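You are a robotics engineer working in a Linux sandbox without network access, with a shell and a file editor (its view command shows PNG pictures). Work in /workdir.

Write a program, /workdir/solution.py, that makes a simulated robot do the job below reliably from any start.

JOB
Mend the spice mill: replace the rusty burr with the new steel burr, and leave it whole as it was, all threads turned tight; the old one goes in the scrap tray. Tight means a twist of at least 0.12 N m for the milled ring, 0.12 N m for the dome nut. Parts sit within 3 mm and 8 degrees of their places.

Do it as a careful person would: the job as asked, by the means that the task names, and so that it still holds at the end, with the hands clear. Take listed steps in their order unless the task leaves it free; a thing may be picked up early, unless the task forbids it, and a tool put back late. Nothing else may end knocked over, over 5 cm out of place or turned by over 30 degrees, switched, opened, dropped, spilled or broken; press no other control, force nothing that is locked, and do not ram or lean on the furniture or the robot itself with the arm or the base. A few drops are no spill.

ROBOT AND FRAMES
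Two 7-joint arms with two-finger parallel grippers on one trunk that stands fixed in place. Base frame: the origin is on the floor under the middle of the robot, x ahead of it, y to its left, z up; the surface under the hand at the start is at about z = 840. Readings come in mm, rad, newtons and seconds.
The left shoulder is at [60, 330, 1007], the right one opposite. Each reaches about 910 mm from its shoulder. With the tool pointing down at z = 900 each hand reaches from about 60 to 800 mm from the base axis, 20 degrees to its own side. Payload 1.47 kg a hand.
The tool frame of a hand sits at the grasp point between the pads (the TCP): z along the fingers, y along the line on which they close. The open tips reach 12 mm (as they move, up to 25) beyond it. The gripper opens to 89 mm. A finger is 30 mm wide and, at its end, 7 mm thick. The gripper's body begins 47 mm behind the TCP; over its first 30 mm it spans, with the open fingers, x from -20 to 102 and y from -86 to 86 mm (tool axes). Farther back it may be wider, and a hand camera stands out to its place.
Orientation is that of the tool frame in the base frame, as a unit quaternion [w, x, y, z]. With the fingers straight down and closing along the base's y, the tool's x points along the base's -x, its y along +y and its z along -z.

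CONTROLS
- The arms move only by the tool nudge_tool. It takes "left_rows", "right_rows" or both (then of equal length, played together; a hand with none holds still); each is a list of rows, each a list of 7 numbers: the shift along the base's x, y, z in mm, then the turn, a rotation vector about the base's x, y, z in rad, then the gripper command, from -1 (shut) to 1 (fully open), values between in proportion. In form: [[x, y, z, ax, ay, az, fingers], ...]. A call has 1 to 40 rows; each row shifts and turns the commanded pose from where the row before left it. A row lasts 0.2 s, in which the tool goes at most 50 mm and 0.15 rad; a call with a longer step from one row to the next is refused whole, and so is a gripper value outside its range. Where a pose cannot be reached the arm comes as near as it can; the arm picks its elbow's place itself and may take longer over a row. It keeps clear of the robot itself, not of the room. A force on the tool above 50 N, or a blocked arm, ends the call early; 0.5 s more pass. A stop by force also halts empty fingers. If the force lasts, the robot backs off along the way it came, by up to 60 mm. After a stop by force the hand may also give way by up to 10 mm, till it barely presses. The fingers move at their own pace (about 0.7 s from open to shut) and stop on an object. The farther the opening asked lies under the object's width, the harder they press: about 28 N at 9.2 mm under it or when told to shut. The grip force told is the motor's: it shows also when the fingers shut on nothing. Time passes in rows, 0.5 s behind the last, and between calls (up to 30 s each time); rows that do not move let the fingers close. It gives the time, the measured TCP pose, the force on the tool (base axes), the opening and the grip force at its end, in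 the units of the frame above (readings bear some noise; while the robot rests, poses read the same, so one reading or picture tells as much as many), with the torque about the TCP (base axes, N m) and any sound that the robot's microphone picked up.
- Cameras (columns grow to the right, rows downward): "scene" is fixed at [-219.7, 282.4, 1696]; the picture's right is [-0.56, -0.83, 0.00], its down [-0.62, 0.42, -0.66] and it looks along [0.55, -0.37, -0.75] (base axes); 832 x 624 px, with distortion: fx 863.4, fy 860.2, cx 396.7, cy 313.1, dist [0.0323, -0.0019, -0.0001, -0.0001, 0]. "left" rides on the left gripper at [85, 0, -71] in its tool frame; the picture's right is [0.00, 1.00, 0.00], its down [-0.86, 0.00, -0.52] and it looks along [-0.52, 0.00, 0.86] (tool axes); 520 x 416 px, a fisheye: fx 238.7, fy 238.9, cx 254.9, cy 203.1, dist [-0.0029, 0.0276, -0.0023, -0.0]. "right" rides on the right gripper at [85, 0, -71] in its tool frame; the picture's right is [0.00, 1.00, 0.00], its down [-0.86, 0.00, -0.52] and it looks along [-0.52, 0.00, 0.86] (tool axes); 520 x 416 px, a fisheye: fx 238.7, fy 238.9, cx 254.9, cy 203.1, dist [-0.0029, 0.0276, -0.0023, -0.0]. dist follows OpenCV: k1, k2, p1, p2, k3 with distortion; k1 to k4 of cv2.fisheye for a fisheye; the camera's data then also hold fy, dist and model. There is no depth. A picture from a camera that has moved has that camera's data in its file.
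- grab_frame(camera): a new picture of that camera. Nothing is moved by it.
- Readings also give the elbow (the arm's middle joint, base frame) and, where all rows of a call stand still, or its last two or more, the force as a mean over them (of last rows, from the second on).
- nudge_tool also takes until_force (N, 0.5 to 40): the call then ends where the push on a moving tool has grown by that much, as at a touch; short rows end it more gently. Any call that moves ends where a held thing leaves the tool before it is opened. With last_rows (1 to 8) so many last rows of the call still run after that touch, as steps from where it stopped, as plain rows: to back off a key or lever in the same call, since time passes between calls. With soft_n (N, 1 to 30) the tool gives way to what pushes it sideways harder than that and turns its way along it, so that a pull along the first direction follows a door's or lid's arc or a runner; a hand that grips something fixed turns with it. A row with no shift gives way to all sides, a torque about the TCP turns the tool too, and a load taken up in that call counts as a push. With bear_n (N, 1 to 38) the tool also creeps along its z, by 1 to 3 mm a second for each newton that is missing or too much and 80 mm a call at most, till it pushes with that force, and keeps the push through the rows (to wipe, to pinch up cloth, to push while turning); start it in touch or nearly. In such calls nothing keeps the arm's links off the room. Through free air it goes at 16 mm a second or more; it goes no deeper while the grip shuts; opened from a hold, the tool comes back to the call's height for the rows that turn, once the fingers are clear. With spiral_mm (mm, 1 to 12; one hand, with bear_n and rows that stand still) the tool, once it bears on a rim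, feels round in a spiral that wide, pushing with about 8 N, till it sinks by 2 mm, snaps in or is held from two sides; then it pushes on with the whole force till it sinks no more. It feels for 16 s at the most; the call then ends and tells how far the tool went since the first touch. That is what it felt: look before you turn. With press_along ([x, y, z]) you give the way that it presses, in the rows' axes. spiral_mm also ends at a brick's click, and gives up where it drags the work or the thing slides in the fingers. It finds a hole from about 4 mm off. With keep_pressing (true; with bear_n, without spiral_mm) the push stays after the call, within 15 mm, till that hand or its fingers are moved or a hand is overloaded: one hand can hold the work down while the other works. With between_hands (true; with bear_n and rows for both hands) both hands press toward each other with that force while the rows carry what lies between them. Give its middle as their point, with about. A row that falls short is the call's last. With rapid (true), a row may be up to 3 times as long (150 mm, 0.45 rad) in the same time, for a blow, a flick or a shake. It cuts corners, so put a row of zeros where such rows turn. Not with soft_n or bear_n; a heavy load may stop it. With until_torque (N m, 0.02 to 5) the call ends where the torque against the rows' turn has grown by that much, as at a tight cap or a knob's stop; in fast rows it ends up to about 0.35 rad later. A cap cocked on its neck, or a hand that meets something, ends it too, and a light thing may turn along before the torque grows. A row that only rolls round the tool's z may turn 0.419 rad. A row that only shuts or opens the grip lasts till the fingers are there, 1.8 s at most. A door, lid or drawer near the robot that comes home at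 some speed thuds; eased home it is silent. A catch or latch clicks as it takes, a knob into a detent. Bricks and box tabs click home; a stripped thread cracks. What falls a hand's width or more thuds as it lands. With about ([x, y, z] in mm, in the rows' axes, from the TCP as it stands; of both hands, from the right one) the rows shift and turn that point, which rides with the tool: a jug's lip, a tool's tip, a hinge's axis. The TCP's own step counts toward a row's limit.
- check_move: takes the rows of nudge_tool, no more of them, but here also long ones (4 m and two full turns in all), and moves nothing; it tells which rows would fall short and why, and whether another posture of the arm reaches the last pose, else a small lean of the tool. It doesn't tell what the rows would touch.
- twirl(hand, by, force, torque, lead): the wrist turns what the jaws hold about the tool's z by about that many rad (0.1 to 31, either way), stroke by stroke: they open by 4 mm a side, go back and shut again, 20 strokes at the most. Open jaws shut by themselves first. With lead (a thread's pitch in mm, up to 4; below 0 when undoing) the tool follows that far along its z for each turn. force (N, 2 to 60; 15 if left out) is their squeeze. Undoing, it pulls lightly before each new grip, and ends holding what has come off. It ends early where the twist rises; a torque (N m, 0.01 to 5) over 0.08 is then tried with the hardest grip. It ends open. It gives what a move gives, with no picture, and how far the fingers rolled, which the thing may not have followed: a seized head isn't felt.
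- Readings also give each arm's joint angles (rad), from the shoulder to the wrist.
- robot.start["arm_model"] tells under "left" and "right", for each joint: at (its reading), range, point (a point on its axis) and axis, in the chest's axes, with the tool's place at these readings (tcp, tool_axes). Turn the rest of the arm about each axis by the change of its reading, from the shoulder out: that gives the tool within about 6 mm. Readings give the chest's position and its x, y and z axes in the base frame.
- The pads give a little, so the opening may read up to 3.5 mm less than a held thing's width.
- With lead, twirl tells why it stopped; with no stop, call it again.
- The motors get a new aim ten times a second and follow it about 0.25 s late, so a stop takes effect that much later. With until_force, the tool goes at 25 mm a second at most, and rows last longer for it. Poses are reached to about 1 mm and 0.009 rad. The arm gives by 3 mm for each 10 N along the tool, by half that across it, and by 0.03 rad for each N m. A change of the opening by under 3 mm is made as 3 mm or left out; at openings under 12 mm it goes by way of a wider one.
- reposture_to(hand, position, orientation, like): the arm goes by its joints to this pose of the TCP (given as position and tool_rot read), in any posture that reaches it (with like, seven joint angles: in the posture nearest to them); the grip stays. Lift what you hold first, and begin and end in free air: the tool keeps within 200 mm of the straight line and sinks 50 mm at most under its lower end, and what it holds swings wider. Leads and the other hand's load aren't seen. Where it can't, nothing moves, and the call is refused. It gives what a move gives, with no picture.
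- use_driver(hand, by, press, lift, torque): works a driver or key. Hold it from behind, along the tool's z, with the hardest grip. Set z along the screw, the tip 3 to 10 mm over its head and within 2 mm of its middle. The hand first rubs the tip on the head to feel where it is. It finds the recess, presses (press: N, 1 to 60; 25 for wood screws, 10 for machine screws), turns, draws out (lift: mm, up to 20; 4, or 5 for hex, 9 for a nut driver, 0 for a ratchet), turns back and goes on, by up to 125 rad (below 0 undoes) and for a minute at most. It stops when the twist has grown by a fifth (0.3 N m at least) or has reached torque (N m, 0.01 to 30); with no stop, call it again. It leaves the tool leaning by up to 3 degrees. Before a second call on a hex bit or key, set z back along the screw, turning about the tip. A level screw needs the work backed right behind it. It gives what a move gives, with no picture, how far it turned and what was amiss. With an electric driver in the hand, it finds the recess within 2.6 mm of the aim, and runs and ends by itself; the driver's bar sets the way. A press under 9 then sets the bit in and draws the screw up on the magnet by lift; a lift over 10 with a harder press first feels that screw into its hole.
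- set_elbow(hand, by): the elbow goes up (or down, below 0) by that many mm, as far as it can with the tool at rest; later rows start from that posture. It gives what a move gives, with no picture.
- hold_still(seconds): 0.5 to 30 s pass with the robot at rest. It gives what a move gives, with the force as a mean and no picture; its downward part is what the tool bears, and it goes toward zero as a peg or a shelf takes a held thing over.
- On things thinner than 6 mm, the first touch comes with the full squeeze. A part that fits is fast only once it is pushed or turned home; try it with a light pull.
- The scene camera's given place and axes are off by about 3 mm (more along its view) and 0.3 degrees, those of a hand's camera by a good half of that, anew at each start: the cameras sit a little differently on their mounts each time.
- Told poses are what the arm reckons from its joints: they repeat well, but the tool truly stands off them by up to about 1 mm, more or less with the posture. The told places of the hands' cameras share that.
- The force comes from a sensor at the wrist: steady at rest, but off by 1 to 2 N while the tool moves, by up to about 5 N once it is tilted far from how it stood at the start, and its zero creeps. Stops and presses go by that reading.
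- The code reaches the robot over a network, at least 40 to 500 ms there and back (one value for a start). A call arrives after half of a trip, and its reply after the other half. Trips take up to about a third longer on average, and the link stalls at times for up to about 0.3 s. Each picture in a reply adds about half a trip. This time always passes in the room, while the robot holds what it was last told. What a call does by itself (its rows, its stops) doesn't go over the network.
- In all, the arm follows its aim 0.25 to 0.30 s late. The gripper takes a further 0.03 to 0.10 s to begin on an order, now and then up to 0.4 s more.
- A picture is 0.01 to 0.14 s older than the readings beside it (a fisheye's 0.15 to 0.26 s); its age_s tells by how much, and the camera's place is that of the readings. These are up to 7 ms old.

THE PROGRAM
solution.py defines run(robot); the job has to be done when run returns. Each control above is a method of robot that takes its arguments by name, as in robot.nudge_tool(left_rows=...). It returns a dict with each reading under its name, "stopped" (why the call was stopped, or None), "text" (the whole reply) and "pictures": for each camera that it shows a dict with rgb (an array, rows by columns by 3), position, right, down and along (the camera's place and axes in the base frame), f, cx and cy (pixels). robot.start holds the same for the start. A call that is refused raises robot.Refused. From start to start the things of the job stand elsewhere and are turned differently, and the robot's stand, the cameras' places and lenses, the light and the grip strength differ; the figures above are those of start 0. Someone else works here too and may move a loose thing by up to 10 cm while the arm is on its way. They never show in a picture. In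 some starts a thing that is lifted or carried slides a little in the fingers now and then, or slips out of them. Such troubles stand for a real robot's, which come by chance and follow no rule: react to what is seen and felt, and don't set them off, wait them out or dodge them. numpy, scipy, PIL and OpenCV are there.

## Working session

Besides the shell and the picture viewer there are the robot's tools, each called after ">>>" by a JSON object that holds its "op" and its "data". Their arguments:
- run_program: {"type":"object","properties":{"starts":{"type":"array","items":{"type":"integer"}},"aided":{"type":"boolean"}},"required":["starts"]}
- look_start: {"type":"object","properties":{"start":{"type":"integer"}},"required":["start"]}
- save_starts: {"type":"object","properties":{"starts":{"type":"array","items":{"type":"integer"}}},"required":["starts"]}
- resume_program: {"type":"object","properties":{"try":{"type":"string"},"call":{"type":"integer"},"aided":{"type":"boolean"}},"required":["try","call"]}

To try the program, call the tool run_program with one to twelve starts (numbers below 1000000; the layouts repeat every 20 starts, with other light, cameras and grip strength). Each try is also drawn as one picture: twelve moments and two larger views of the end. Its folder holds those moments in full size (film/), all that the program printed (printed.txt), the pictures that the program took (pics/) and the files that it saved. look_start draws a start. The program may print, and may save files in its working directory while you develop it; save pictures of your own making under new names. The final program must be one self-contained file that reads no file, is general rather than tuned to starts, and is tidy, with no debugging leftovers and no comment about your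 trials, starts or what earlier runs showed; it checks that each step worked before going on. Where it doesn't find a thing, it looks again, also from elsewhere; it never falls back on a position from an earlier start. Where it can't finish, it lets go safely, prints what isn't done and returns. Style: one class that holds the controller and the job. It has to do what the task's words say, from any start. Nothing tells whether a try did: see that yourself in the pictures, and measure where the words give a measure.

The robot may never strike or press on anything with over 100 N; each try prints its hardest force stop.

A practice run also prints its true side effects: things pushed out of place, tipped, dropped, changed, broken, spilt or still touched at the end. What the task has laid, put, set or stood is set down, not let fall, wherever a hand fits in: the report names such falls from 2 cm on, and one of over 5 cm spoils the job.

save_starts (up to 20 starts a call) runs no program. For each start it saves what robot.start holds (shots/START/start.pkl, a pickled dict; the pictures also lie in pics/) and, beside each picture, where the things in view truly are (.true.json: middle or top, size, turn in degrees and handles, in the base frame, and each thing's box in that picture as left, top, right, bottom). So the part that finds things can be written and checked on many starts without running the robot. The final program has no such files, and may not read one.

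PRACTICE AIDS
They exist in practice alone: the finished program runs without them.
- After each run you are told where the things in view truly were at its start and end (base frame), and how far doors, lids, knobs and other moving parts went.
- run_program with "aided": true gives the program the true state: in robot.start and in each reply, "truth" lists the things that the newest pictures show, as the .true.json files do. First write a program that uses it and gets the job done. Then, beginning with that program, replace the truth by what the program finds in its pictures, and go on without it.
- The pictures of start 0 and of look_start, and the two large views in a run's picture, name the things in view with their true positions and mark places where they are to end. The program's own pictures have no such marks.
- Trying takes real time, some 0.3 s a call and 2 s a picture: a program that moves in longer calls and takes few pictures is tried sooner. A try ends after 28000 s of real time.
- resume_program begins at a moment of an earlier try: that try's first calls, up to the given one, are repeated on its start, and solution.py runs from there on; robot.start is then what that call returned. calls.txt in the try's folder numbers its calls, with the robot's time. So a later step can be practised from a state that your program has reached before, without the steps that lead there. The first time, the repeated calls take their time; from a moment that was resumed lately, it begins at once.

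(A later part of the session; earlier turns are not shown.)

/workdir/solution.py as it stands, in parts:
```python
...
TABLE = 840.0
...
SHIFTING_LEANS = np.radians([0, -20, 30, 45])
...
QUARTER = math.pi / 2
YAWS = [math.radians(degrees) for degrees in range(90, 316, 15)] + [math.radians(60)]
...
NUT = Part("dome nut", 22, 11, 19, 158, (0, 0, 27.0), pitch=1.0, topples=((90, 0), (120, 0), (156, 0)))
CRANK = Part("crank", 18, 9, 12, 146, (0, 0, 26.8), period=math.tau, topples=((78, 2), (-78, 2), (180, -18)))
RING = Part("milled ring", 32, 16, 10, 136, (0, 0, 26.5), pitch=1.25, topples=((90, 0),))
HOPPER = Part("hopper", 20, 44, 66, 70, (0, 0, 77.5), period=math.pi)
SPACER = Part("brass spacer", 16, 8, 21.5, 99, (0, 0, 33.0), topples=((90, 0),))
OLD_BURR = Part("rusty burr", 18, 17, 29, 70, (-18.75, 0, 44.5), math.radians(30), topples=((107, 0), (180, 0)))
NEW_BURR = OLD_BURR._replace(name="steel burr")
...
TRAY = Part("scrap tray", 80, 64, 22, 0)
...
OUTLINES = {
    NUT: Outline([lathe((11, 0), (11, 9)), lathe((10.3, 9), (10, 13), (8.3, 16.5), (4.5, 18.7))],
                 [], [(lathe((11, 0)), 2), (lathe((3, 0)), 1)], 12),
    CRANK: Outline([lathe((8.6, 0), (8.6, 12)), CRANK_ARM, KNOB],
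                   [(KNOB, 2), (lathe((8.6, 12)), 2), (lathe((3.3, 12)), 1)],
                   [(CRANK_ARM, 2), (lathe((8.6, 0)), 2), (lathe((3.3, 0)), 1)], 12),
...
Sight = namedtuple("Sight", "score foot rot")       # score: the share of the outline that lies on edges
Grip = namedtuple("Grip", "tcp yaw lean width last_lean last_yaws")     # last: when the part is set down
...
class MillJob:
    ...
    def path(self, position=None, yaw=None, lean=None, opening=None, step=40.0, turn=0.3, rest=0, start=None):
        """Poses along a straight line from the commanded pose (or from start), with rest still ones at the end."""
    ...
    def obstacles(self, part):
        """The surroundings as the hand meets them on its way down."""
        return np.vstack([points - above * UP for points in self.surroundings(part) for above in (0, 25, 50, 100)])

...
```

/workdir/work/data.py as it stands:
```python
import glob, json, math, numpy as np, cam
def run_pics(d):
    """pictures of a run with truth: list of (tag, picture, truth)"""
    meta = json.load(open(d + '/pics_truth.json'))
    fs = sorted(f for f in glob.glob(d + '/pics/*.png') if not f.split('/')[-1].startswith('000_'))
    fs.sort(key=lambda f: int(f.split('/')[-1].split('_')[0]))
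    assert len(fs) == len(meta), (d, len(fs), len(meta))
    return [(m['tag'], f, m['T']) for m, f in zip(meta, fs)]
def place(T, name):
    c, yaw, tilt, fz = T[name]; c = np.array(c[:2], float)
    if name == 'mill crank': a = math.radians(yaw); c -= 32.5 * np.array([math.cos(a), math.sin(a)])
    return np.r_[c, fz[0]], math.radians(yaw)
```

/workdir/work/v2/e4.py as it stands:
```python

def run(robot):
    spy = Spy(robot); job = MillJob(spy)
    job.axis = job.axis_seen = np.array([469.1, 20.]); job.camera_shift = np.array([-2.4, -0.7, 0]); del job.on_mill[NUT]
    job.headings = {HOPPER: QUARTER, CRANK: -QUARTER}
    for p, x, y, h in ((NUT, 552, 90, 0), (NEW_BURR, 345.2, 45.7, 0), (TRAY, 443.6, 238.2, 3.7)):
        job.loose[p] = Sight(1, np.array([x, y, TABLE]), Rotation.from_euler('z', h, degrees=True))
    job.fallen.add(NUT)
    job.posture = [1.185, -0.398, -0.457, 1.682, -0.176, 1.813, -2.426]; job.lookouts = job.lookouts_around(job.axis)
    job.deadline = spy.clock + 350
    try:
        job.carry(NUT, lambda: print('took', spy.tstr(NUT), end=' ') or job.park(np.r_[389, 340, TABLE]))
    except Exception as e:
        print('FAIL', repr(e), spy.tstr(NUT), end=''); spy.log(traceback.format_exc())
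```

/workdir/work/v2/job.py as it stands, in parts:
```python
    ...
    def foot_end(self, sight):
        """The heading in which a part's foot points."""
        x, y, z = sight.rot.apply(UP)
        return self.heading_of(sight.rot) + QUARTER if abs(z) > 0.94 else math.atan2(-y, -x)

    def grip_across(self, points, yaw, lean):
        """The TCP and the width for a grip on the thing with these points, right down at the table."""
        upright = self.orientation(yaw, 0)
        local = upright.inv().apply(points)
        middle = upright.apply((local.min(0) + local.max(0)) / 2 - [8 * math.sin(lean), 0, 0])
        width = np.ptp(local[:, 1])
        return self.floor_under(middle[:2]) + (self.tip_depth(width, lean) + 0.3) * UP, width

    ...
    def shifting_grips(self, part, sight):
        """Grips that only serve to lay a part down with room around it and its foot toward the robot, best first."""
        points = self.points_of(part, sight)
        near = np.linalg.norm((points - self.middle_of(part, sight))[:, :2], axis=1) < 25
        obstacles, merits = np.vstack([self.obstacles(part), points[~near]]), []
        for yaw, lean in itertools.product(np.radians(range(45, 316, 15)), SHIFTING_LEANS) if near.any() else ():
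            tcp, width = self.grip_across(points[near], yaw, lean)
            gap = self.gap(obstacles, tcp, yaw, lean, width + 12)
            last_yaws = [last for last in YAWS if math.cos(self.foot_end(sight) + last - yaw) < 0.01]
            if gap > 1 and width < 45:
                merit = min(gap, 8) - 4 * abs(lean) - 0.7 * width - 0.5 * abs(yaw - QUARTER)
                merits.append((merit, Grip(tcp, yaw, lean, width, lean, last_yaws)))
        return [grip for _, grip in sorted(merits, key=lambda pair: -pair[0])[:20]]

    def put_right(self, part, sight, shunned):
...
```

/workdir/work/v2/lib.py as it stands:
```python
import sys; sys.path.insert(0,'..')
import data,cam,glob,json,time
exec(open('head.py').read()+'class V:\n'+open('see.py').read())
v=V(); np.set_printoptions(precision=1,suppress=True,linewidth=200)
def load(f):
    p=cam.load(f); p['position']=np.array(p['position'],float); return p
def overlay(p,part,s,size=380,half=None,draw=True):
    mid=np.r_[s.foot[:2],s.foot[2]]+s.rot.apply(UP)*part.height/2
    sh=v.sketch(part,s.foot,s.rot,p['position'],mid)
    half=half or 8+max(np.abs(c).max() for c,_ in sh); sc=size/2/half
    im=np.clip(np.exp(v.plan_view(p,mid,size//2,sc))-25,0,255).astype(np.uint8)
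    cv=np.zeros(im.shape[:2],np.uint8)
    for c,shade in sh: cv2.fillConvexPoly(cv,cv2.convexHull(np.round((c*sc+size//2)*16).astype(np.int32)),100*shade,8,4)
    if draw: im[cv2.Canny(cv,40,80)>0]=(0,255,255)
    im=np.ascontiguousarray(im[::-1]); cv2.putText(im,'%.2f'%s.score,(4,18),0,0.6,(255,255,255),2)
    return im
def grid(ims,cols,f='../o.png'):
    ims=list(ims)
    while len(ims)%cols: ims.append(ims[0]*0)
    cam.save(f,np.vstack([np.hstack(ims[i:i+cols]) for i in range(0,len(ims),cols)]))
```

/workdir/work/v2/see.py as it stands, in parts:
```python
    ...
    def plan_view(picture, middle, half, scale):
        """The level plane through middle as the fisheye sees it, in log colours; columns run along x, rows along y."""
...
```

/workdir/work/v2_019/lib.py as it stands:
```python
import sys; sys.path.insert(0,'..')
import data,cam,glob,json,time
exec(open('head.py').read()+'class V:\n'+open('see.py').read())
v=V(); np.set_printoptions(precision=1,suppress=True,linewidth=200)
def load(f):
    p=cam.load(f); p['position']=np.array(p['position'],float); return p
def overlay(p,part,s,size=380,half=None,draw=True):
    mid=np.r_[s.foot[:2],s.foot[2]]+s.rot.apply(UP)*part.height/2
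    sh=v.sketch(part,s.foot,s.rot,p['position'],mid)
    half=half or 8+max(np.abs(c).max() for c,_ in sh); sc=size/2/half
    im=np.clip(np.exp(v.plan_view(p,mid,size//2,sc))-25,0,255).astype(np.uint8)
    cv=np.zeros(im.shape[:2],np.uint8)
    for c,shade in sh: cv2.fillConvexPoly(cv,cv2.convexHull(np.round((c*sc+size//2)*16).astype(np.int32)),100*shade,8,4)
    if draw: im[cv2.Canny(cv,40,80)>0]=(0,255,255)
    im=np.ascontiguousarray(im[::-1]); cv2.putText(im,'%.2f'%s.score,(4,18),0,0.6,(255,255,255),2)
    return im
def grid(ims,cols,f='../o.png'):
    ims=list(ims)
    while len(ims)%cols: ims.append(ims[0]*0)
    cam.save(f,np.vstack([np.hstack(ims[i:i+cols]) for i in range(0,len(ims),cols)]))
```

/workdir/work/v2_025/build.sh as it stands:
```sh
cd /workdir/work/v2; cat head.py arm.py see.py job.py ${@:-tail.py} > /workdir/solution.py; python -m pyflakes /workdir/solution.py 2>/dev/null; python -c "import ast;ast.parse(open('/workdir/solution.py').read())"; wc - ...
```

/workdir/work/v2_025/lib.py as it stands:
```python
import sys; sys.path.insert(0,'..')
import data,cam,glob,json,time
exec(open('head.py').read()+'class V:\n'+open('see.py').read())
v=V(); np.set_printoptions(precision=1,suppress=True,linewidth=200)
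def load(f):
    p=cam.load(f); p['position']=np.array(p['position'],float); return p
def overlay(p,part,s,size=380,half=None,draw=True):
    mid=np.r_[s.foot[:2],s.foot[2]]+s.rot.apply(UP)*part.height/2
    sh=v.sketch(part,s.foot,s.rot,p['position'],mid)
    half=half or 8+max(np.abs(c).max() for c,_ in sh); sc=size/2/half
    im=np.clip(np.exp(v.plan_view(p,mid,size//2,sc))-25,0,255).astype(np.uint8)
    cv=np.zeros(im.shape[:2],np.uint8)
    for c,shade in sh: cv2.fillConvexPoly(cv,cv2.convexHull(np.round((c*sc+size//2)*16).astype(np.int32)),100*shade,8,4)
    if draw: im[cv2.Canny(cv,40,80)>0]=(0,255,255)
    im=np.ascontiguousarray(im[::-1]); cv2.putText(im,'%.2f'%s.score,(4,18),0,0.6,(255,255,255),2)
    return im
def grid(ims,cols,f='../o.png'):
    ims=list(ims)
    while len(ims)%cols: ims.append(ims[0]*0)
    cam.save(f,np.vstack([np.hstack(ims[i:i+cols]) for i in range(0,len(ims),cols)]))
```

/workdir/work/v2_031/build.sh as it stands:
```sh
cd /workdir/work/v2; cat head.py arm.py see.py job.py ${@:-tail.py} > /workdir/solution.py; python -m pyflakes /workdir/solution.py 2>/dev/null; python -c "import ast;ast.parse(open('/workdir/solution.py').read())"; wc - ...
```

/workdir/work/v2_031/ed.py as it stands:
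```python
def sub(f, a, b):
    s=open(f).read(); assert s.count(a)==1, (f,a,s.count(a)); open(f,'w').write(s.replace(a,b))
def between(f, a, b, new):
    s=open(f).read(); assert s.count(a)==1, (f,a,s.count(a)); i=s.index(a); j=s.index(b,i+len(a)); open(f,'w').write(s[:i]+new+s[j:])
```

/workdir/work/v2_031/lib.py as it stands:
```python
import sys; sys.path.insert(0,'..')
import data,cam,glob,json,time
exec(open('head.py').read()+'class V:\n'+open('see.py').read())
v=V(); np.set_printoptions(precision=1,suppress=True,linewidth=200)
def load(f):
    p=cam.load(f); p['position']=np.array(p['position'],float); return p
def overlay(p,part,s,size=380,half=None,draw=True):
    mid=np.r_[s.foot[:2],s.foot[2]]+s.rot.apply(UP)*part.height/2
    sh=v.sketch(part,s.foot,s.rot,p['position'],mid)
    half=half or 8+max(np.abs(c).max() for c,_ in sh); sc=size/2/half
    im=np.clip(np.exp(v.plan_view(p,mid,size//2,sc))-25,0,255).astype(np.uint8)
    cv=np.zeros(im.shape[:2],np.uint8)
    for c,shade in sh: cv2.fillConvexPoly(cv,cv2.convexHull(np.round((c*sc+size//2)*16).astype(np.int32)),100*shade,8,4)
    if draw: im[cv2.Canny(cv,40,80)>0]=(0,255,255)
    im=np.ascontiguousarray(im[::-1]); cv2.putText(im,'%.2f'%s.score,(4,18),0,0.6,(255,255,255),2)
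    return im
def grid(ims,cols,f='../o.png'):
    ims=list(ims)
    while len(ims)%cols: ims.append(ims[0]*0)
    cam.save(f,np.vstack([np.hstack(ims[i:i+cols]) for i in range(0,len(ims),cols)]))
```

```bash
cd /workdir/runs/032_start38; cut -c1-230 log.txt | tail -50
```

```text
17 277.2 peer_at<inspect p 547.9 83.6 989.0 F -0.0 -0.1 0.1 tz 0.0 w 88.3 q 1.2 0.28 
18 277.2 PIC 2 peer_at<inspect<find
   ## inspect dome nut [552.  90.] False -> S(0.67 [543.3  74.5 851. ] h167.2 t87) axis [469.1  20. ] TRUE [549, 85] y-19 t90 z837 
   ## locate dome nut -> S(0.67 [543.3  74.5 851. ] h167.2 t87) axis [469.1  20. ] TRUE [549, 85] y-19 t90 z837 
20 280.9 rise<travel p 548.2 83.3 1065.6 F 0.1 0.2 -0.2 tz 0.0 w 88.3 q 1.19 0.29 
21 284.4 travel<overviews p 448.4 370.3 1140.1 F 0.6 -0.5 -0.1 tz -0.01 w 88.3 q 1.21 -1.25 
22 285.8 overviews<free_spots p 448.6 370.3 1139.6 F -0.0 -0.2 0.1 tz 0.0 w 88.3 q 1.21 -1.25 
23 285.8 PIC 3 overviews<free_spots<put_right
   ## free_spots dome nut -> [[569.1 220.  840. ] [559.1 270.  840. ] [519.1 340.  840. ] [389.1 340.  840. ]] axis [469.1  20. ] TRUE [549, 85] y-19 t90 z837 
   ## shifting_grips dome nut S(0.67 [543.3  74.5 851. ] h167.2 t87) -> [] axis [469.1  20. ] TRUE [549, 85] y-19 t90 z837 
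   ## stance dome nut [547.6  93.7 867.1] [0 0 0] -> None axis [469.1  20. ] TRUE [549, 85] y-19 t90 z837 
   ## put_right RAISED RuntimeError('the dome nut lies where the hand cannot take it')
   ## carry RAISED RuntimeError('the dome nut lies where the hand cannot take it')
Traceback (most recent call last):
  File "solution.py", line 1050, in wrap
    try: r = fn(s, *a, **k)
             ~~^^^^^^^^^^^^
  File "solution.py", line 954, in carry
    self.take(part)
    ~~~~~~~~~^^^^^^
  File "solution.py", line 845, in take
    self.put_right(part, sight, shunned)
    ~~~~~~~~~~~~~~^^^^^^^^^^^^^^^^^^^^^^
  File "solution.py", line 1050, in wrap
    try: r = fn(s, *a, **k)
             ~~^^^^^^^^^^^^
  File "solution.py", line 833, in put_right
    raise RuntimeError(f"the {part.name} lies where the hand cannot take it")
RuntimeError: the dome nut lies where the hand cannot take it

Traceback (most recent call last):
  File "solution.py", line 1079, in run
    job.carry(NUT, lambda: print('took', spy.tstr(NUT), end=' ') or job.park(np.r_[389, 340, TABLE]))
    ~~~~~~~~~^^^^^^^^^^^^^^^^^^^^^^^^^^^^^^^^^^^^^^^^^^^^^^^^^^^^^^^^^^^^^^^^^^^^^^^^^^^^^^^^^^^^^^^^
  File "solution.py", line 1050, in wrap
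    try: r = fn(s, *a, **k)
             ~~^^^^^^^^^^^^
  File "solution.py", line 954, in carry
    self.take(part)
    ~~~~~~~~~^^^^^^
  File "solution.py", line 845, in take
    self.put_right(part, sight, shunned)
    ~~~~~~~~~~~~~~^^^^^^^^^^^^^^^^^^^^^^
  File "solution.py", line 1050, in wrap
    try: r = fn(s, *a, **k)
             ~~^^^^^^^^^^^^
  File "solution.py", line 833, in put_right
    raise RuntimeError(f"the {part.name} lies where the hand cannot take it")
RuntimeError: the dome nut lies where the hand cannot take it
```

```bash
cd /workdir/work/v2; ls /workdir/runs/032_start38/pics | tail -8; python - <<'EOF'
from lib import *
fs=sorted(glob.glob('/workdir/runs/032_start38/pics/*_left.png'))
ims=[]
for f in fs[-4:-1]:
    p=load(f); im=np.clip(np.exp(v.plan_view(p,np.array([549,85,851.]),200,3))-25,0,255).astype(np.uint8)[::-1].copy()
    cv2.drawMarker(im,(200,200),(0,255,255)); ims.append(im)
grid(ims,3)
EOF
```

```text
158_left.json
158_left.png
162_left.json
162_left.png
169_left.json
169_left.png
174_left.json
174_left.png
```

View /workdir/work/o.png

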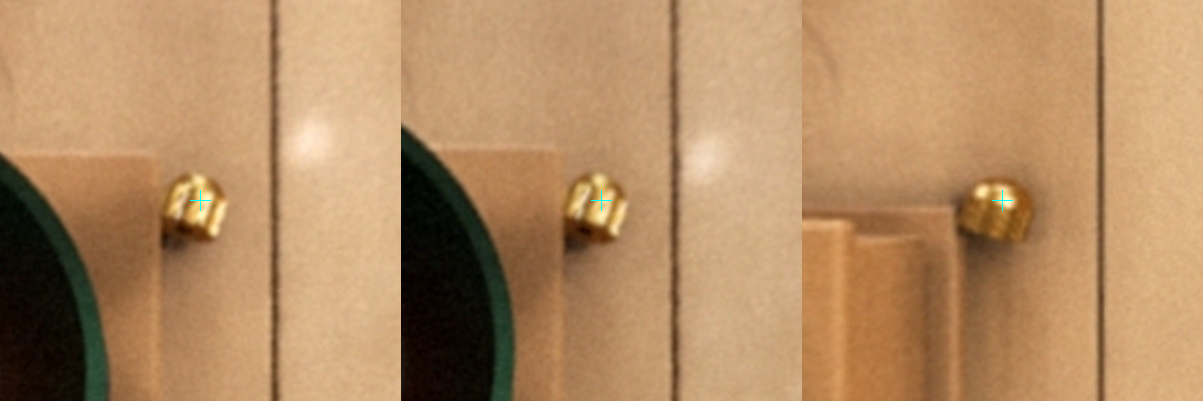

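```bash
cd /workdir/work/v2; cat > e.py <<'EOF'
from ed import *
sub('job.py', '''    def grip_across(self, points, yaw, lean):''', '''    def grip_across(self, points, yaw, lean, aside=0):''')
sub('job.py', '''[8 * math.sin(lean), 0, 0])''', '''[8 * math.sin(lean) + aside, 0, 0])''')
between('job.py', '''        obstacles, merits = np.vstack''', '''        return [grip for _, grip in sorted''', '''        obstacles, merits = np.vstack([self.obstacles(part), points[~near]]), []
        ways = itertools.product(np.radians(range(45, 316, 15)), SHIFTING_LEANS, (0, -6, 6, -12, 12))
        for yaw, lean, aside in ways if near.any() else ():
            tcp, width = self.grip_across(points[near], yaw, lean, aside)
            gap = self.gap(obstacles, tcp, yaw, lean, width + 12)
            last_yaws = [last for last in YAWS if math.cos(self.foot_end(sight) + last - yaw) < 0.01]
            if gap > 1 and width < 45:
                merit = min(gap, 6) - 4 * abs(lean) - 0.3 * abs(aside) - 0.7 * width - 0.5 * abs(yaw - QUARTER)
                merits.append((merit, Grip(tcp, yaw, lean, width, lean, last_yaws)))
''')
EOF
python e.py; sh build.sh; cat > t15.py <<'EOF'
import sys,time; sys.path.insert(0,'/workdir')
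from solution import *
np.set_printoptions(precision=1,suppress=True)
job=MillJob.__new__(MillJob); job.axis=np.array([469.1,20]); job.on_mill=dict.fromkeys((OLD_BURR, SPACER, HOPPER, RING, CRANK), 0.0); job.headings={HOPPER:QUARTER,CRANK:-QUARTER}
job.loose={NEW_BURR:Sight(1,np.array([345,45.,TABLE]),Rotation.identity()),TRAY:Sight(1,np.array([443,238.,TABLE]),Rotation.identity())}
s=Sight(1,np.array([543.3,74.5,851]),Rotation.from_euler('xyz',[87,0,167.2],degrees=True))
t=time.time(); G=job.shifting_grips(NUT,s); print(time.time()-t)
for g in G[:8]: print(g.tcp,round(math.degrees(g.yaw)),round(math.degrees(g.lean)),round(g.width,1),job.gap(job.obstacles(NUT),g.tcp,g.yaw,g.lean,g.width+12))
rng=np.random.default_rng(0); n=0
for i in range(40):
    part=[NUT,RING,SPACER,NEW_BURR][i%4]; tilts=(part.topples+((0,0),))[rng.integers(len(part.topples)+1)]
    rot=Rotation.from_euler('xyz',[*tilts,rng.uniform(0,360)],degrees=True); pts=rot.apply(np.vstack(OUTLINES[part].bodies))
    a=rng.integers(4); R=Rotation.from_euler('z',a*QUARTER); loc=R.inv().apply(pts); d=rng.uniform(0,10)
    foot=np.r_[job.axis,TABLE]+R.apply([65+d-loc[:,0].min(),rng.uniform(-65,65),-loc[:,2].min()])
    G=job.shifting_grips(part,Sight(1,foot,rot)); n+=bool(G)
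    print(part.name,tilts,'side',a,'d %.0f'%d,len(G),*([round(math.degrees(G[0].yaw)),round(math.degrees(G[0].lean)),round(G[0].width)] if G else []))
print(n)
EOF
python t15.py
```

```text
1004 /workdir/solution.py
0.1994004249572754
[559.   82.9 868.8] 180 -20 21.7 3.692082250562489
[558.3  85.5 868.8] 195 -20 23.8 2.4184065074798227
[557.5  88.6 868.7] 210 -20 25.2 1.0349318891867334
dome nut (0, 0) side 2 d 0 2 315 0 22
milled ring (90, 0) side 3 d 6 3 150 -20 11
brass spacer (0, 0) side 2 d 8 11 315 0 16
steel burr (180, 0) side 3 d 7 4 75 -20 34
dome nut (90, 0) side 3 d 3 0
milled ring (90, 0) side 0 d 7 12 225 -20 10
brass spacer (90, 0) side 2 d 10 12 45 -20 17
steel burr (180, 0) side 2 d 7 11 180 45 34
dome nut (0, 0) side 0 d 5 5 180 -20 22
milled ring (90, 0) side 1 d 9 20 300 -20 20
brass spacer (0, 0) side 2 d 6 0
steel burr (0, 0) side 1 d 2 11 270 -20 34
dome nut (90, 0) side 0 d 8 11 180 -20 25
milled ring (0, 0) side 3 d 3 2 75 -20 32
brass spacer (0, 0) side 1 d 2 2 270 -20 16
steel burr (180, 0) side 1 d 1 12 270 -20 34
dome nut (0, 0) side 1 d 2 6 270 -20 22
milled ring (90, 0) side 1 d 6 17 255 -20 27
brass spacer (90, 0) side 1 d 5 12 255 -20 17
steel burr (0, 0) side 2 d 9 12 180 45 34
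dome nut (0, 0) side 3 d 5 3 120 -20 22
milled ring (90, 0) side 1 d 7 20 270 -20 13
brass spacer (90, 0) side 0 d 9 19 180 -20 19
steel burr (0, 0) side 0 d 10 20 180 -20 34
dome nut (120, 0) side 0 d 9 10 180 -20 24
milled ring (90, 0) side 1 d 8 20 270 -20 13
brass spacer (0, 0) side 1 d 4 3 270 -20 16
steel burr (0, 0) side 0 d 6 19 180 -20 34
dome nut (0, 0) side 2 d 8 0
milled ring (0, 0) side 3 d 8 10 60 -20 32
brass spacer (0, 0) side 1 d 10 13 270 -20 16
steel burr (0, 0) side 1 d 9 20 270 -20 34
dome nut (90, 0) side 0 d 6 7 195 -20 22
milled ring (0, 0) side 3 d 3 0
brass spacer (90, 0) side 3 d 10 5 45 -20 22
steel burr (107, 0) side 2 d 8 20 315 0 34
dome nut (0, 0) side 1 d 0 2 270 -20 22
milled ring (0, 0) side 1 d 0 6 270 -20 32
brass spacer (90, 0) side 0 d 3 5 165 -20 22
steel burr (180, 0) side 3 d 9 12 60 -20 34
36
```

```bash
cd /workdir/work/v2; sed -i 's/range(45, 316, 15)), SHIFTING/range(15, 346, 15)), SHIFTING/' job.py; sh build.sh dev.py e4.py
```

```text
1082 /workdir/solution.py
```

>>> {"op": "resume_program", "data": {"try": "031_start38", "call": 119, "aided": true}}

```text
start 38: the program ran to its end; ended at 351 s after 59 calls; force stops 0; side effects: sm acorn is still touched; picture: runs/033_start38/film.png
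truly, at the start (base frame, mm): new steel burr middle [347.0, 45.0, 854.0], turned 140.0 degrees; brass spacer middle [470.0, 20.0, 950.0], turned -90.0 degrees; mill hopper middle [470.0, 20.0, 943.0], turned -90.0 degrees; mill crank middle [470.0, -12.0, 1002.0], turned -90.0 degrees; milled ring middle [470.0, 20.0, 981.0], turned -90.0 degrees; dome nut middle [470.0, 20.0, 1007.0], turned -90.0 degrees; rusty burr middle [470.0, 20.0, 924.0], turned -90.0 degrees; scrap top [446.0, 238.0, 844.0], turned 4.0 degrees; scrap tray middle [446.0, 238.0, 851.0], turned 4.0 degrees; spice mill base middle [470.0, 20.0, 923.0], turned -90.0 degrees; spice mill leaflet middle [420.0, -275.0, 840.0], turned -90.0 degrees
truly, at the end (base frame, mm): new steel burr middle [347.0, 45.0, 854.0], turned 140.0 degrees; brass spacer middle [469.0, 20.0, 950.0], turned -90.0 degrees; mill hopper middle [469.0, 20.0, 943.0], turned -90.0 degrees; mill crank middle [469.0, -13.0, 1001.0], turned -90.0 degrees; milled ring middle [469.0, 20.0, 981.0], turned -90.0 degrees; dome nut middle [575.0, 217.0, 870.0], turned -72.0 degrees; rusty burr middle [469.0, 20.0, 924.0], turned -90.0 degrees; scrap top [446.0, 238.0, 844.0], turned 4.0 degrees; walnut middle [702.0, 152.0, 857.0], turned -166.0 degrees; scrap tray middle [446.0, 238.0, 851.0], turned 4.0 degrees; walnut middle [730.0, 204.0, 857.0], turned 86.0 degrees; nut bowl middle [730.0, 170.0, 859.0], turned 90.0 degrees; walnut middle [745.0, 162.0, 859.0], turned -31.0 degrees; spice mill base middle [469.0, 20.0, 923.0], turned -90.0 degrees; orange half middle [700.0, 435.0, 871.0], turned 90.0 degrees; fruit board middle [700.0, 480.0, 847.0], turned 94.0 degrees
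FAIL RuntimeError('the time is up') TRUE [575, 217] y-72 t90 z856
```

```bash
cd /workdir/runs/033_start38; grep -v "stance\|PIC\|travel<\|rise<" log.txt | cut -c1-200 | tail -50
```

```text
    ~~~~~~~~~~^^^^^^^^^^^^^^^^^^^^^^^^^^^^^^^^^^^^^^^^^^^^^^^^^^^
  File "solution.py", line 193, in glide
    stopped = self.move(position, yaw, lean, opening, min(step, 25) if self.held else step)
  File "solution.py", line 189, in move
    return self.play(self.path(position, yaw, lean, opening, step, turn, rest), **options)
           ~~~~~~~~~^^^^^^^^^^^^^^^^^^^^^^^^^^^^^^^^^^^^^^^^^^^^^^^^^^^^^^^^^^^^^^^^^^^^^^
  File "solution.py", line 162, in play
    raise RuntimeError("the time is up")
RuntimeError: the time is up

Traceback (most recent call last):
  File "solution.py", line 1080, in run
    job.carry(NUT, lambda: print('took', spy.tstr(NUT), end=' ') or job.park(np.r_[389, 340, TABLE]))
    ~~~~~~~~~^^^^^^^^^^^^^^^^^^^^^^^^^^^^^^^^^^^^^^^^^^^^^^^^^^^^^^^^^^^^^^^^^^^^^^^^^^^^^^^^^^^^^^^^
  File "solution.py", line 1051, in wrap
    try: r = fn(s, *a, **k)
             ~~^^^^^^^^^^^^
  File "solution.py", line 955, in carry
    self.take(part)
    ~~~~~~~~~^^^^^^
  File "solution.py", line 846, in take
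    self.put_right(part, sight, shunned)
    ~~~~~~~~~~~~~~^^^^^^^^^^^^^^^^^^^^^^
  File "solution.py", line 1051, in wrap
    try: r = fn(s, *a, **k)
             ~~^^^^^^^^^^^^
  File "solution.py", line 831, in put_right
    if not self.set_down(spot, last_yaw, last_lean):
           ~~~~~~~~~~~~~^^^^^^^^^^^^^^^^^^^^^^^^^^^
  File "solution.py", line 1051, in wrap
    try: r = fn(s, *a, **k)
             ~~^^^^^^^^^^^^
  File "solution.py", line 870, in set_down
    self.travel(self.tcp_for(self.foot, spot + 32 * UP, yaw, lean), yaw, lean)
    ~~~~~~~~~~~^^^^^^^^^^^^^^^^^^^^^^^^^^^^^^^^^^^^^^^^^^^^^^^^^^^^^^^^^^^^^^^
  File "solution.py", line 209, in travel
    self.rise()
    ~~~~~~~~~^^
  File "solution.py", line 204, in rise
    self.glide(np.r_[self.aim[:2], self.clear_height()], step=30)
    ~~~~~~~~~~^^^^^^^^^^^^^^^^^^^^^^^^^^^^^^^^^^^^^^^^^^^^^^^^^^^
  File "solution.py", line 193, in glide
    stopped = self.move(position, yaw, lean, opening, min(step, 25) if self.held else step)
  File "solution.py", line 189, in move
    return self.play(self.path(position, yaw, lean, opening, step, turn, rest), **options)
           ~~~~~~~~~^^^^^^^^^^^^^^^^^^^^^^^^^^^^^^^^^^^^^^^^^^^^^^^^^^^^^^^^^^^^^^^^^^^^^^
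  File "solution.py", line 162, in play
    raise RuntimeError("the time is up")
RuntimeError: the time is up
```

```bash
cd /workdir/runs/033_start38; grep -v "stance\|PIC\|travel<\|rise<" log.txt | cut -c1-200 | head -42
```

```text
3 257.8 unwind<take p 449.6 149.5 1139.8 F 0.1 0.0 0.0 tz 0.0 w 88.3 q 1.07 -1.06 
7 264.5 peer_at<inspect p 551.1 90.6 989.0 F -0.2 -0.1 0.0 tz 0.0 w 88.3 q 0.95 -1.75 
11 269.2 peer_at<inspect p 548.7 84.4 988.8 F 0.2 0.1 -0.2 tz 0.0 w 88.3 q 0.96 -1.74 
17 278.4 peer_at<inspect p 548.9 83.1 988.3 F 0.1 -0.1 0.2 tz 0.0 w 88.3 q 1.19 0.28 
   ## inspect dome nut [552.  90.] False -> S(0.68 [544.3  73.8 851. ] h173.2 t86) axis [469.1  20. ] TRUE [549, 85] y-19 t90 z837 
   ## locate dome nut -> S(0.68 [544.3  73.8 851. ] h173.2 t86) axis [469.1  20. ] TRUE [549, 85] y-19 t90 z837 
22 286.9 overviews<free_spots p 449.7 370.7 1139.5 F -0.1 -0.2 0.0 tz 0.0 w 88.3 q 1.21 -1.25 
   ## free_spots dome nut -> [[569.1 220.  840. ] [559.1 270.  840. ] [519.1 340.  840. ] [389.1 340.  840. ]] axis [469.1  20. ] TRUE [549, 85] y-19 t90 z837 
   ## shifting_grips dome nut S(0.68 [544.3  73.8 851. ] h173.2 t86) -> [[[559.6  82.6 868.9] 3.14 -0.35 20.70] [[558.5  85.3 868.8] 3.40 -0.35 23.16]] axis [469.1  20. ] TRUE [549, 85] y-19 t90 z837 
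28 297.2 put_right<take p 559.4 82.6 867.9 F 0.3 0.1 0.0 tz 0.0 w 32.4 q 0.96 0.05 
29 298.8 shut_on<put_right p 559.4 82.6 868.3 F 0.2 -0.0 0.1 tz 0.0 w 22.1 q 0.96 0.05 
30 300.4 pick_up<put_right p 559.6 83.6 888.7 F 0.1 0.2 -0.3 tz 0.0 w 22.1 q 0.96 0.07 
34 309.5 set_down<put_right p 579.3 210.2 882.7 F -0.1 0.2 -0.3 tz -0.01 w 22.1 q 0.96 -0.78 
35 312.4 set_down<put_right p 579.4 210.7 868.4 F 0.3 0.1 0.5 tz 0.0 w 22.1 q 0.95 -0.78 stopped in row 10: FORCE
36 313.8 release<set_down p 579.4 210.7 868.4 F -0.3 0.2 0.2 tz -0.02 w 34.3 q 0.95 -0.78 
37 315.2 set_down<put_right p 579.6 210.5 908.1 F 0.1 0.0 -0.4 tz 0.0 w 34.3 q 0.95 -0.77 
   ## set_down [569.1 220.  840. ] 2.36 -0.35 -> True axis [469.1  20. ] TRUE [469, 20] y-90 t0 z840 
   ## put_right dome nut S(0.68 [544.3  73.8 851. ] h173.2 t86) [] -> None axis [469.1  20. ] TRUE [574, 217] y-64 t90 z836 
42 323.2 peer_at<inspect p 568.5 220.9 988.7 F -0.0 -0.2 0.1 tz 0.0 w 88.8 q 0.99 -1.5 
46 328.0 peer_at<inspect p 571.8 216.9 923.7 F 0.2 0.2 0.2 tz 0.0 w 88.8 q 0.99 -1.55 
   ## inspect dome nut [569.  221.1] False -> S(0.61 [563.1 213.  850.9] h109.5 t83) axis [469.1  20. ] TRUE [574, 217] y-64 t90 z836 
   ## locate dome nut -> S(0.61 [563.1 213.  850.9] h109.5 t83) axis [469.1  20. ] TRUE [574, 217] y-64 t90 z836 
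51 336.0 overviews<free_spots p 449.4 370.2 1139.6 F -0.0 0.0 0.2 tz 0.0 w 88.8 q 0.97 -1.38 
   ## free_spots dome nut -> [[519.1 340.  840. ] [469.1 350.  840. ] [419.1 350.  840. ] [599.1 290.  840. ]] axis [469.1  20. ] TRUE [574, 217] y-64 t90 z836 
   ## shifting_grips dome nut S(0.61 [563.1 213.  850.9] h109.5 t83) -> [[[571.5 215.6 865.2] 1.83 0.00 20.70] [[570.8 216.5 865.2] 2.09 0.00 21.60] [[570.7 214.7 865.2] 1.57 0.00 22.96] [[571.5 215.6
57 347.0 put_right<take p 582.1 220.2 866.6 F 0.0 0.2 0.1 tz 0.01 w 34.1 q 0.83 0.22 
58 348.8 shut_on<put_right p 582.1 220.3 866.9 F 0.1 0.2 0.2 tz 0.01 w 21.6 q 0.83 0.22 
59 350.4 pick_up<put_right p 582.7 219.6 886.7 F -0.1 0.0 -0.8 tz 0.0 w 21.6 q 0.83 0.24 
   ## set_down RAISED RuntimeError('the time is up')
   ## put_right RAISED RuntimeError('the time is up')
   ## carry RAISED RuntimeError('the time is up')
Traceback (most recent call last):
  File "solution.py", line 1051, in wrap
    try: r = fn(s, *a, **k)
             ~~^^^^^^^^^^^^
  File "solution.py", line 955, in carry
    self.take(part)
    ~~~~~~~~~^^^^^^
  File "solution.py", line 846, in take
    self.put_right(part, sight, shunned)
    ~~~~~~~~~~~~~~^^^^^^^^^^^^^^^^^^^^^^
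  File "solution.py", line 1051, in wrap
```

```bash
cd /workdir/work/v2; python summ.py 031; python summ.py 026; grep -h -A9 "regrip<tighten" /workdir/runs/031_start37/log.txt | cut -c1-200 | head -40
```

```text
031_start27 tight ['0.24/2', '0.18/4'] Fmax (6.3, '354', 'on_thread<start_thread') inspect misses 1; False: grip
031_start30 tight ['0.29/1', '0.16/4'] Fmax (8.2, '345', 'on_thread<start_thread') 
031_start32 tight ['0.23/2', '0.19/4'] Fmax (6.5, '321', 'on_thread<start_thread') 
031_start34 tight ['0.36/1', '0.19/1'] Fmax (8.5, '146', 'on_thread<unscrew') 
031_start35 tight ['0.37/1', '0.18/4'] Fmax (7.3, '395', 'stroke<start_thread') 
031_start37 tight ['0.22/2', '0.18/4'] Fmax (7.6, '374', 'on_thread<start_thread') inspect misses 2; False: grip
031_start38 tight [] Fmax (4.7, '55', 'stroke<unscrew') inspect misses 1
031_start39 tight ['0.37/1', '0.23/2'] Fmax (7.3, '58', 'stroke<unscrew') 
026_start26 tight ['0.30/1', '0.15/4'] Fmax (6.8, '353', 'on_thread<start_thread') inspect misses 1
026_start27 tight ['0.24/2'] Fmax (6.0, '61', 'stroke<unscrew') inspect misses 1; False: lift_off
026_start28 tight ['0.25/1', '0.18/4'] Fmax (5.4, '407', 'thread_onto_spindle<fit') 
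026_start29 tight ['0.35/1', '0.15/4'] Fmax (6.4, '328', 'on_thread<start_thread') 
026_start30 tight ['0.20/4'] Fmax (7.3, '329', 'on_thread<start_thread') inspect misses 8
026_start31 tight ['0.28/1', '0.18/4'] Fmax (9.2, '340', 'on_thread<start_thread') False: lift_off
026_start33 tight ['0.23/1', '0.13/4', '0.14/4'] Fmax (6.7, '322', 'on_thread<start_thread') False: tighten
026_start36 tight ['0.29/1', '0.11/4'] Fmax (6.4, '309', 'thread_onto_spindle<fit') inspect misses 2; False: thread_onto_spindle
400 678.8 regrip<tighten p 370.8 -79.1 1002.0 F -0.2 0.1 -0.1 tz 0.0 w 42.4 q 0.47 -0.5 
401 679.9 shut_on<regrip p 372.1 -79.0 1002.3 F 1.9 -0.3 -0.1 tz -0.05 w 31.7 q 0.47 -0.5 
402 681.0 stroke<tighten p 372.0 -78.1 1002.3 F 0.2 1.6 0.2 tz -0.1 w 31.7 q 0.47 -0.58 stopped in row 3: the torque grew by the amount asked
403 681.7 tighten<screw_on p 372.0 -78.2 1002.3 F 0.0 0.2 0.0 tz 0.19 w 31.2 q 0.46 -0.65 
404 682.5 tighten<screw_on p 371.9 -78.2 1002.3 F -0.4 0.4 -0.1 tz 0.22 w 31.2 q 0.46 -0.73 
   ## tighten milled ring -> True axis [371.5 -78.1] TRUE [371, -77] y69 t0 z976 
405 683.6 release<fit p 371.9 -78.2 1002.3 F -0.3 0.2 -0.2 tz 0.0 w 43.2 q 0.46 -0.73 
406 685.0 fit<carry p 371.5 -78.9 1055.4 F -0.1 0.1 -0.2 tz -0.01 w 43.2 q 0.46 -0.74 
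407 686.3 travel<mill_from_above p 371.6 -78.5 1077.5 F -0.2 0.2 -0.1 tz -0.01 w 60.0 q 0.47 -0.61 
408 687.2 mill_from_above<watch_mill p 371.6 -78.5 1077.4 F -0.1 0.0 -0.2 tz 0.0 w 60.0 q 0.47 -0.61 
--
582 1005.0 regrip<tighten p 372.0 -76.4 1024.3 F -0.0 0.4 -0.5 tz 0.0 w 32.3 q 0.46 -0.45 
583 1006.1 shut_on<regrip p 372.0 -76.5 1025.4 F -0.1 0.2 -0.5 tz 0.0 w 21.1 q 0.46 -0.45 
584 1007.4 stroke<tighten p 372.0 -76.4 1025.4 F 0.0 0.4 -0.4 tz -0.06 w 21.1 q 0.46 -0.6 stopped in row 3: the torque grew by the amount asked
585 1008.1 tighten<screw_on p 372.0 -76.4 1025.4 F 0.2 0.4 -0.3 tz 0.16 w 21.1 q 0.45 -0.68 
586 1008.9 tighten<screw_on p 372.0 -76.3 1025.4 F 0.2 0.2 -0.3 tz 0.18 w 21.6 q 0.45 -0.75 
587 1009.6 tighten<screw_on p 372.0 -76.3 1025.4 F 0.1 0.4 -0.6 tz 0.18 w 21.6 q 0.44 -0.83 
588 1010.4 tighten<screw_on p 372.1 -76.2 1025.4 F -0.8 1.1 0.3 tz 0.12 w 21.6 q 0.44 -0.92 
   ## tighten dome nut -> True axis [372.1 -76.6] TRUE [371, -77] y143 t0 z998 
589 1011.6 release<fit p 372.1 -76.2 1025.4 F -0.0 0.4 -0.4 tz 0.0 w 33.3 q 0.44 -0.93 
590 1012.8 fit<carry p 371.3 -76.4 1066.5 F 0.3 0.2 -0.6 tz 0.0 w 33.3 q 0.44 -0.93 
```

```bash
cd /workdir/runs; for d in 026_start36 026_start33 026_start26 031_start30; do echo == $d $(grep -o "gf.*" $d/printed.txt); grep -h -B14 "## tighten dome" $d/log.txt | cut -c1-180; done
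```

```text
== 026_start36 gf 24.7
552 961.2 stroke<screw_on p 369.8 -80.0 1024.7 F -2.2 -1.0 0.2 tz 0.04 w 21.3 q 0.37 -2.17 
553 965.3 regrip<screw_on p 370.2 -79.7 1024.7 F -0.1 0.6 0.1 tz 0.02 w 32.4 q 0.61 2.17 
554 966.5 shut_on<regrip p 370.1 -79.7 1024.7 F -0.4 0.8 0.1 tz 0.03 w 21.3 q 0.61 2.17 
555 974.4 stroke<screw_on p 369.7 -79.9 1024.2 F -2.4 -1.0 0.2 tz 0.04 w 21.3 q 0.37 -2.17 
556 978.4 regrip<screw_on p 370.1 -79.9 1024.4 F -0.2 0.5 0.1 tz 0.03 w 32.4 q 0.61 2.18 
557 980.1 shut_on<regrip p 370.0 -79.8 1024.4 F -0.5 0.7 0.2 tz 0.02 w 21.3 q 0.61 2.18 
558 985.0 stroke<screw_on p 370.0 -79.9 1024.1 F -0.5 0.8 0.2 tz -0.03 w 21.3 q 0.47 -0.43 stopped in row 19: the torque grew by the amount asked
559 986.9 regrip<tighten p 370.0 -79.9 1024.1 F -0.0 0.3 0.2 tz 0.03 w 32.4 q 0.47 -0.43 
560 988.4 shut_on<regrip p 370.1 -80.0 1024.8 F -0.1 0.6 0.1 tz 0.01 w 21.3 q 0.47 -0.43 
561 990.0 stroke<tighten p 370.0 -80.4 1025.0 F 0.2 0.6 0.1 tz -0.06 w 21.3 q 0.46 -0.62 stopped in row 3: the torque grew by the amount asked
562 990.9 tighten<screw_on p 370.0 -80.3 1025.0 F -0.2 0.5 0.2 tz 0.13 w 21.6 q 0.46 -0.69 
563 991.7 tighten<screw_on p 370.0 -80.3 1025.0 F -0.2 0.5 0.0 tz 0.12 w 21.6 q 0.46 -0.77 
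564 992.5 tighten<screw_on p 369.9 -80.3 1025.0 F 0.1 0.6 0.1 tz 0.1 w 21.6 q 0.45 -0.85 
565 993.4 tighten<screw_on p 369.9 -80.3 1025.0 F -0.3 0.5 0.1 tz 0.14 w 21.3 q 0.45 -0.93 
   ## tighten dome nut -> True axis [369.9 -80.2] TRUE [370, -80] y147 t0 z998 
== 026_start33 gf 20.6
424 830.4 stroke<screw_on p 369.7 -30.3 1024.6 F -0.1 0.6 2.3 tz -0.02 w 21.1 q 0.49 -2.2 
425 834.4 regrip<screw_on p 369.7 -29.9 1024.0 F 0.2 0.3 -0.1 tz 0.0 w 32.4 q 0.45 2.19 
426 835.7 shut_on<regrip p 369.9 -29.9 1024.0 F 0.7 -0.1 -0.0 tz 0.0 w 21.6 q 0.45 2.19 
427 844.8 stroke<screw_on p 369.7 -30.3 1023.4 F 0.3 -0.1 -0.1 tz -0.03 w 21.6 q 0.47 -2.19 
428 849.7 regrip<screw_on p 369.6 -29.5 1024.4 F -0.1 0.1 -0.0 tz 0.01 w 31.7 q 0.44 2.18 
429 851.0 shut_on<regrip p 370.0 -29.5 1024.4 F 1.0 -0.2 0.1 tz 0.01 w 21.6 q 0.44 2.18 
430 855.6 stroke<screw_on p 369.4 -29.8 1024.0 F 0.4 0.5 0.2 tz -0.1 w 21.1 q 0.46 -0.5 stopped in row 20: the torque grew by the amount asked
431 857.5 regrip<tighten p 369.4 -30.6 1024.8 F -0.0 0.2 -0.0 tz 0.0 w 32.4 q 0.46 -0.49 
432 859.0 shut_on<regrip p 369.8 -30.5 1024.8 F 0.3 0.2 -0.1 tz 0.03 w 21.1 q 0.46 -0.49 
433 864.5 stroke<tighten p 370.0 -30.0 1024.9 F 0.2 0.4 -0.1 tz 0.06 w 21.1 q 0.46 -1.4 
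434 865.3 tighten<screw_on p 370.0 -30.0 1024.8 F 0.1 0.2 -0.2 tz 0.13 w 21.1 q 0.46 -1.48 
435 866.2 tighten<screw_on p 370.0 -30.1 1024.8 F 0.0 2.2 0.2 tz 0.12 w 21.6 q 0.46 -1.56 
436 867.1 tighten<screw_on p 369.8 -30.3 1024.8 F -0.4 0.2 -0.1 tz 0.11 w 21.6 q 0.46 -1.64 
437 868.0 tighten<screw_on p 369.9 -30.2 1024.8 F -0.1 0.4 -0.2 tz 0.08 w 21.6 q 0.46 -1.72 
   ## tighten dome nut -> False axis [369.8 -30.5] TRUE [370, -30] y171 t0 z998 
438 871.9 regrip<screw_on p 370.0 -30.5 1025.0 F 0.0 0.2 0.0 tz 0.0 w 31.7 q 0.44 2.19 
439 873.4 shut_on<regrip p 369.8 -30.4 1025.0 F -0.5 0.5 0.1 tz 0.0 w 21.6 q 0.44 2.19 
440 874.4 stroke<screw_on p 369.8 -30.4 1025.0 F -0.1 0.0 0.0 tz -0.09 w 21.1 q 0.44 2.13 stopped in row 2: the torque grew by the amount asked
441 876.5 regrip<tighten p 369.8 -30.4 1025.0 F 0.0 0.3 -0.0 tz 0.01 w 31.7 q 0.44 2.13 
442 877.7 shut_on<regrip p 369.8 -30.4 1025.0 F -0.0 0.3 0.0 tz 0.0 w 21.1 q 0.44 2.13 
443 880.3 stroke<tighten p 369.8 -30.3 1024.9 F 0.0 0.0 -0.3 tz -0.07 w 21.1 q 0.44 1.68 stopped in row 8: the torque grew by the amount asked
444 881.1 tighten<screw_on p 370.0 -30.1 1024.9 F -0.1 0.6 0.1 tz 0.15 w 21.6 q 0.44 1.61 
445 882.0 tighten<screw_on p 369.9 -30.1 1024.9 F -0.1 0.0 0.0 tz 0.14 w 21.6 q 0.44 1.53 
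446 882.9 tighten<screw_on p 369.9 -30.1 1024.9 F 0.0 0.5 0.2 tz 0.09 w 21.6 q 0.44 1.45 
447 883.8 tighten<screw_on p 369.9 -30.2 1024.9 F -0.1 0.2 -0.1 tz 0.06 w 21.1 q 0.44 1.37 
   ## tighten dome nut -> True axis [369.7 -30.6] TRUE [370, -30] y172 t0 z998 
== 026_start26 gf 28.7
451 907.0 stroke<screw_on p 369.4 -30.1 1024.7 F -2.6 -2.5 1.9 tz 0.0 w 21.7 q 0.43 -2.19 
452 911.3 regrip<screw_on p 369.9 -29.6 1024.3 F -0.2 -0.4 0.1 tz -0.01 w 32.5 q 0.41 2.2 
453 912.7 shut_on<regrip p 369.8 -29.6 1024.2 F -0.4 -0.2 0.2 tz 0.0 w 21.7 q 0.41 2.2 
454 921.6 stroke<screw_on p 369.7 -30.2 1023.5 F -0.2 -0.8 0.1 tz 0.0 w 21.7 q 0.43 -2.19 
455 926.6 regrip<screw_on p 369.8 -30.1 1023.9 F -0.2 -0.4 0.2 tz 0.0 w 31.6 q 0.41 2.19 
456 928.0 shut_on<regrip p 369.8 -30.1 1023.9 F -0.4 -0.5 0.2 tz -0.01 w 21.1 q 0.41 2.19 
457 932.5 stroke<screw_on p 369.9 -29.9 1023.5 F 0.1 -0.3 0.1 tz -0.07 w 21.1 q 0.42 -0.3 stopped in row 19: the torque grew by the amount asked
458 934.5 regrip<tighten p 369.8 -30.1 1024.6 F -0.3 -0.3 0.1 tz 0.0 w 32.5 q 0.42 -0.3 
459 936.1 shut_on<regrip p 369.6 -29.1 1024.6 F -0.8 -0.8 0.3 tz -0.03 w 21.1 q 0.42 -0.3 
460 937.4 stroke<tighten p 369.6 -29.0 1024.6 F -0.2 -0.5 0.1 tz -0.12 w 21.1 q 0.42 -0.41 stopped in row 3: the torque grew by the amount asked
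461 938.5 tighten<screw_on p 369.7 -28.9 1024.6 F -0.2 -0.6 -0.1 tz 0.14 w 21.7 q 0.42 -0.48 
462 939.4 tighten<screw_on p 369.7 -28.8 1024.6 F 0.0 -0.4 0.1 tz 0.15 w 21.7 q 0.42 -0.56 
463 940.5 tighten<screw_on p 369.8 -28.8 1024.5 F 0.0 -0.2 0.0 tz 0.08 w 21.7 q 0.42 -0.64 
464 941.5 tighten<screw_on p 369.9 -28.7 1024.5 F 0.3 -0.4 0.1 tz 0.12 w 21.1 q 0.42 -0.71 
   ## tighten dome nut -> True axis [369.9 -29.5] TRUE [370, -30] y166 t0 z998 
== 031_start30 gf 25.8
444 921.0 stroke<screw_on p 420.4 -79.0 1024.1 F 0.2 1.5 -0.6 tz 0.02 w 21.1 q 0.43 -2.14 
445 925.4 regrip<screw_on p 419.9 -79.5 1024.2 F -1.0 -0.4 -0.7 tz 0.0 w 32.3 q 0.76 2.13 
446 926.9 shut_on<regrip p 419.5 -79.4 1024.2 F -1.7 -0.0 -0.6 tz -0.02 w 21.1 q 0.76 2.13 
447 935.6 stroke<screw_on p 420.2 -79.1 1023.6 F 0.6 2.5 -0.6 tz 0.01 w 21.1 q 0.39 -2.12 
448 939.9 regrip<screw_on p 419.3 -79.7 1024.3 F -0.6 -0.7 -0.6 tz -0.02 w 32.3 q 0.73 2.13 
449 941.4 shut_on<regrip p 419.4 -79.8 1024.3 F -0.3 -1.0 -0.6 tz -0.01 w 21.1 q 0.73 2.13 
450 946.7 stroke<screw_on p 419.8 -78.6 1023.8 F -0.6 -0.5 -0.5 tz -0.09 w 21.1 q 0.48 -0.82 stopped in row 21: the torque grew by the amount asked
451 949.2 regrip<tighten p 419.9 -79.0 1025.0 F -0.9 -0.8 -0.7 tz -0.01 w 32.3 q 0.51 -0.5 
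452 950.7 shut_on<regrip p 419.9 -79.0 1025.0 F -0.7 -0.8 -0.6 tz -0.02 w 21.8 q 0.51 -0.5 
453 952.2 stroke<tighten p 419.9 -79.1 1025.0 F -0.5 -0.6 -0.7 tz -0.08 w 21.1 q 0.5 -0.62 stopped in row 3: the torque grew by the amount asked
454 953.3 tighten<screw_on p 419.9 -79.0 1025.0 F -1.0 -0.7 -0.5 tz 0.15 w 21.8 q 0.5 -0.69 
455 954.4 tighten<screw_on p 420.0 -78.9 1025.0 F -1.2 -0.4 -0.8 tz 0.12 w 21.8 q 0.49 -0.77 
456 955.5 tighten<screw_on p 420.0 -79.0 1025.0 F -0.6 -0.3 -0.4 tz 0.09 w 21.8 q 0.48 -0.85 
457 956.5 tighten<screw_on p 420.0 -79.0 1025.0 F -0.6 -0.6 -0.6 tz 0.07 w 21.1 q 0.47 -0.93 
   ## tighten dome nut -> True axis [419.7 -79.2] TRUE [420, -79] y127 t0 z998 
```

```bash
cd /workdir; ls shots | head -3; python - <<'EOF'
import json,glob
f=sorted(glob.glob('/workdir/shots/0/**/*.true.json',recursive=True)); print(f)
for t in json.load(open(f[0])):
    if 'nut' in t['name'] and 'wal' not in t['name'] or 'ring' in t['name'] or 'base' in t['name']: print(t)
EOF
ls runs/031_start30; cat runs/031_start30/printed.txt; for d in runs/026_start36 runs/026_start33 runs/031_start30 runs/031_start39 runs/031_start34; do grep -h "## carry dome nut\|## tighten dome" $d/log.txt | tail -2 | cut -c1-150; done
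```

```text
0
1
10
['/workdir/shots/0/pics/000_left.true.json', '/workdir/shots/0/pics/000_right.true.json', '/workdir/shots/0/pics/000_scene.true.json']
calls.txt
film
film.png
log.txt
pics
pics_truth.json
printed.txt
solution.py
the rusty burr slipped out of the fingers; taking it again
spiral 267; spiral 293; spiral 317; spiral 397; The mill is whole again with the steel burr; the rusty burr is in the scrap tray.
END 966.3 464 gf 25.8
   ## tighten dome nut -> True axis [369.9 -80.2] TRUE [370, -80] y147 t0 z998 
   ## carry dome nut . -> None axis [369.9 -80.2] TRUE [370, -80] y147 t0 z998 
   ## tighten dome nut -> True axis [369.7 -30.6] TRUE [370, -30] y172 t0 z998 
   ## carry dome nut . -> None axis [369.7 -30.6] TRUE [370, -30] y172 t0 z998 
   ## tighten dome nut -> True axis [419.7 -79.2] TRUE [420, -79] y127 t0 z998 
   ## carry dome nut . -> None axis [419.7 -79.2] TRUE [420, -79] y127 t0 z998 
   ## tighten dome nut -> True axis [ 370.8 -179.8] TRUE [370, -179] y82 t0 z998 
   ## carry dome nut . -> None axis [ 370.8 -179.8] TRUE [370, -179] y82 t0 z998 
   ## tighten dome nut -> True axis [ 370.2 -180.1] TRUE [370, -180] y91 t0 z998 
   ## carry dome nut . -> None axis [ 370.2 -180.1] TRUE [370, -180] y91 t0 z998 Traceback (most recent call last):
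  File "<stdin>", line 4, in <module>
TypeError: string indices must be integers, not 'str'
```

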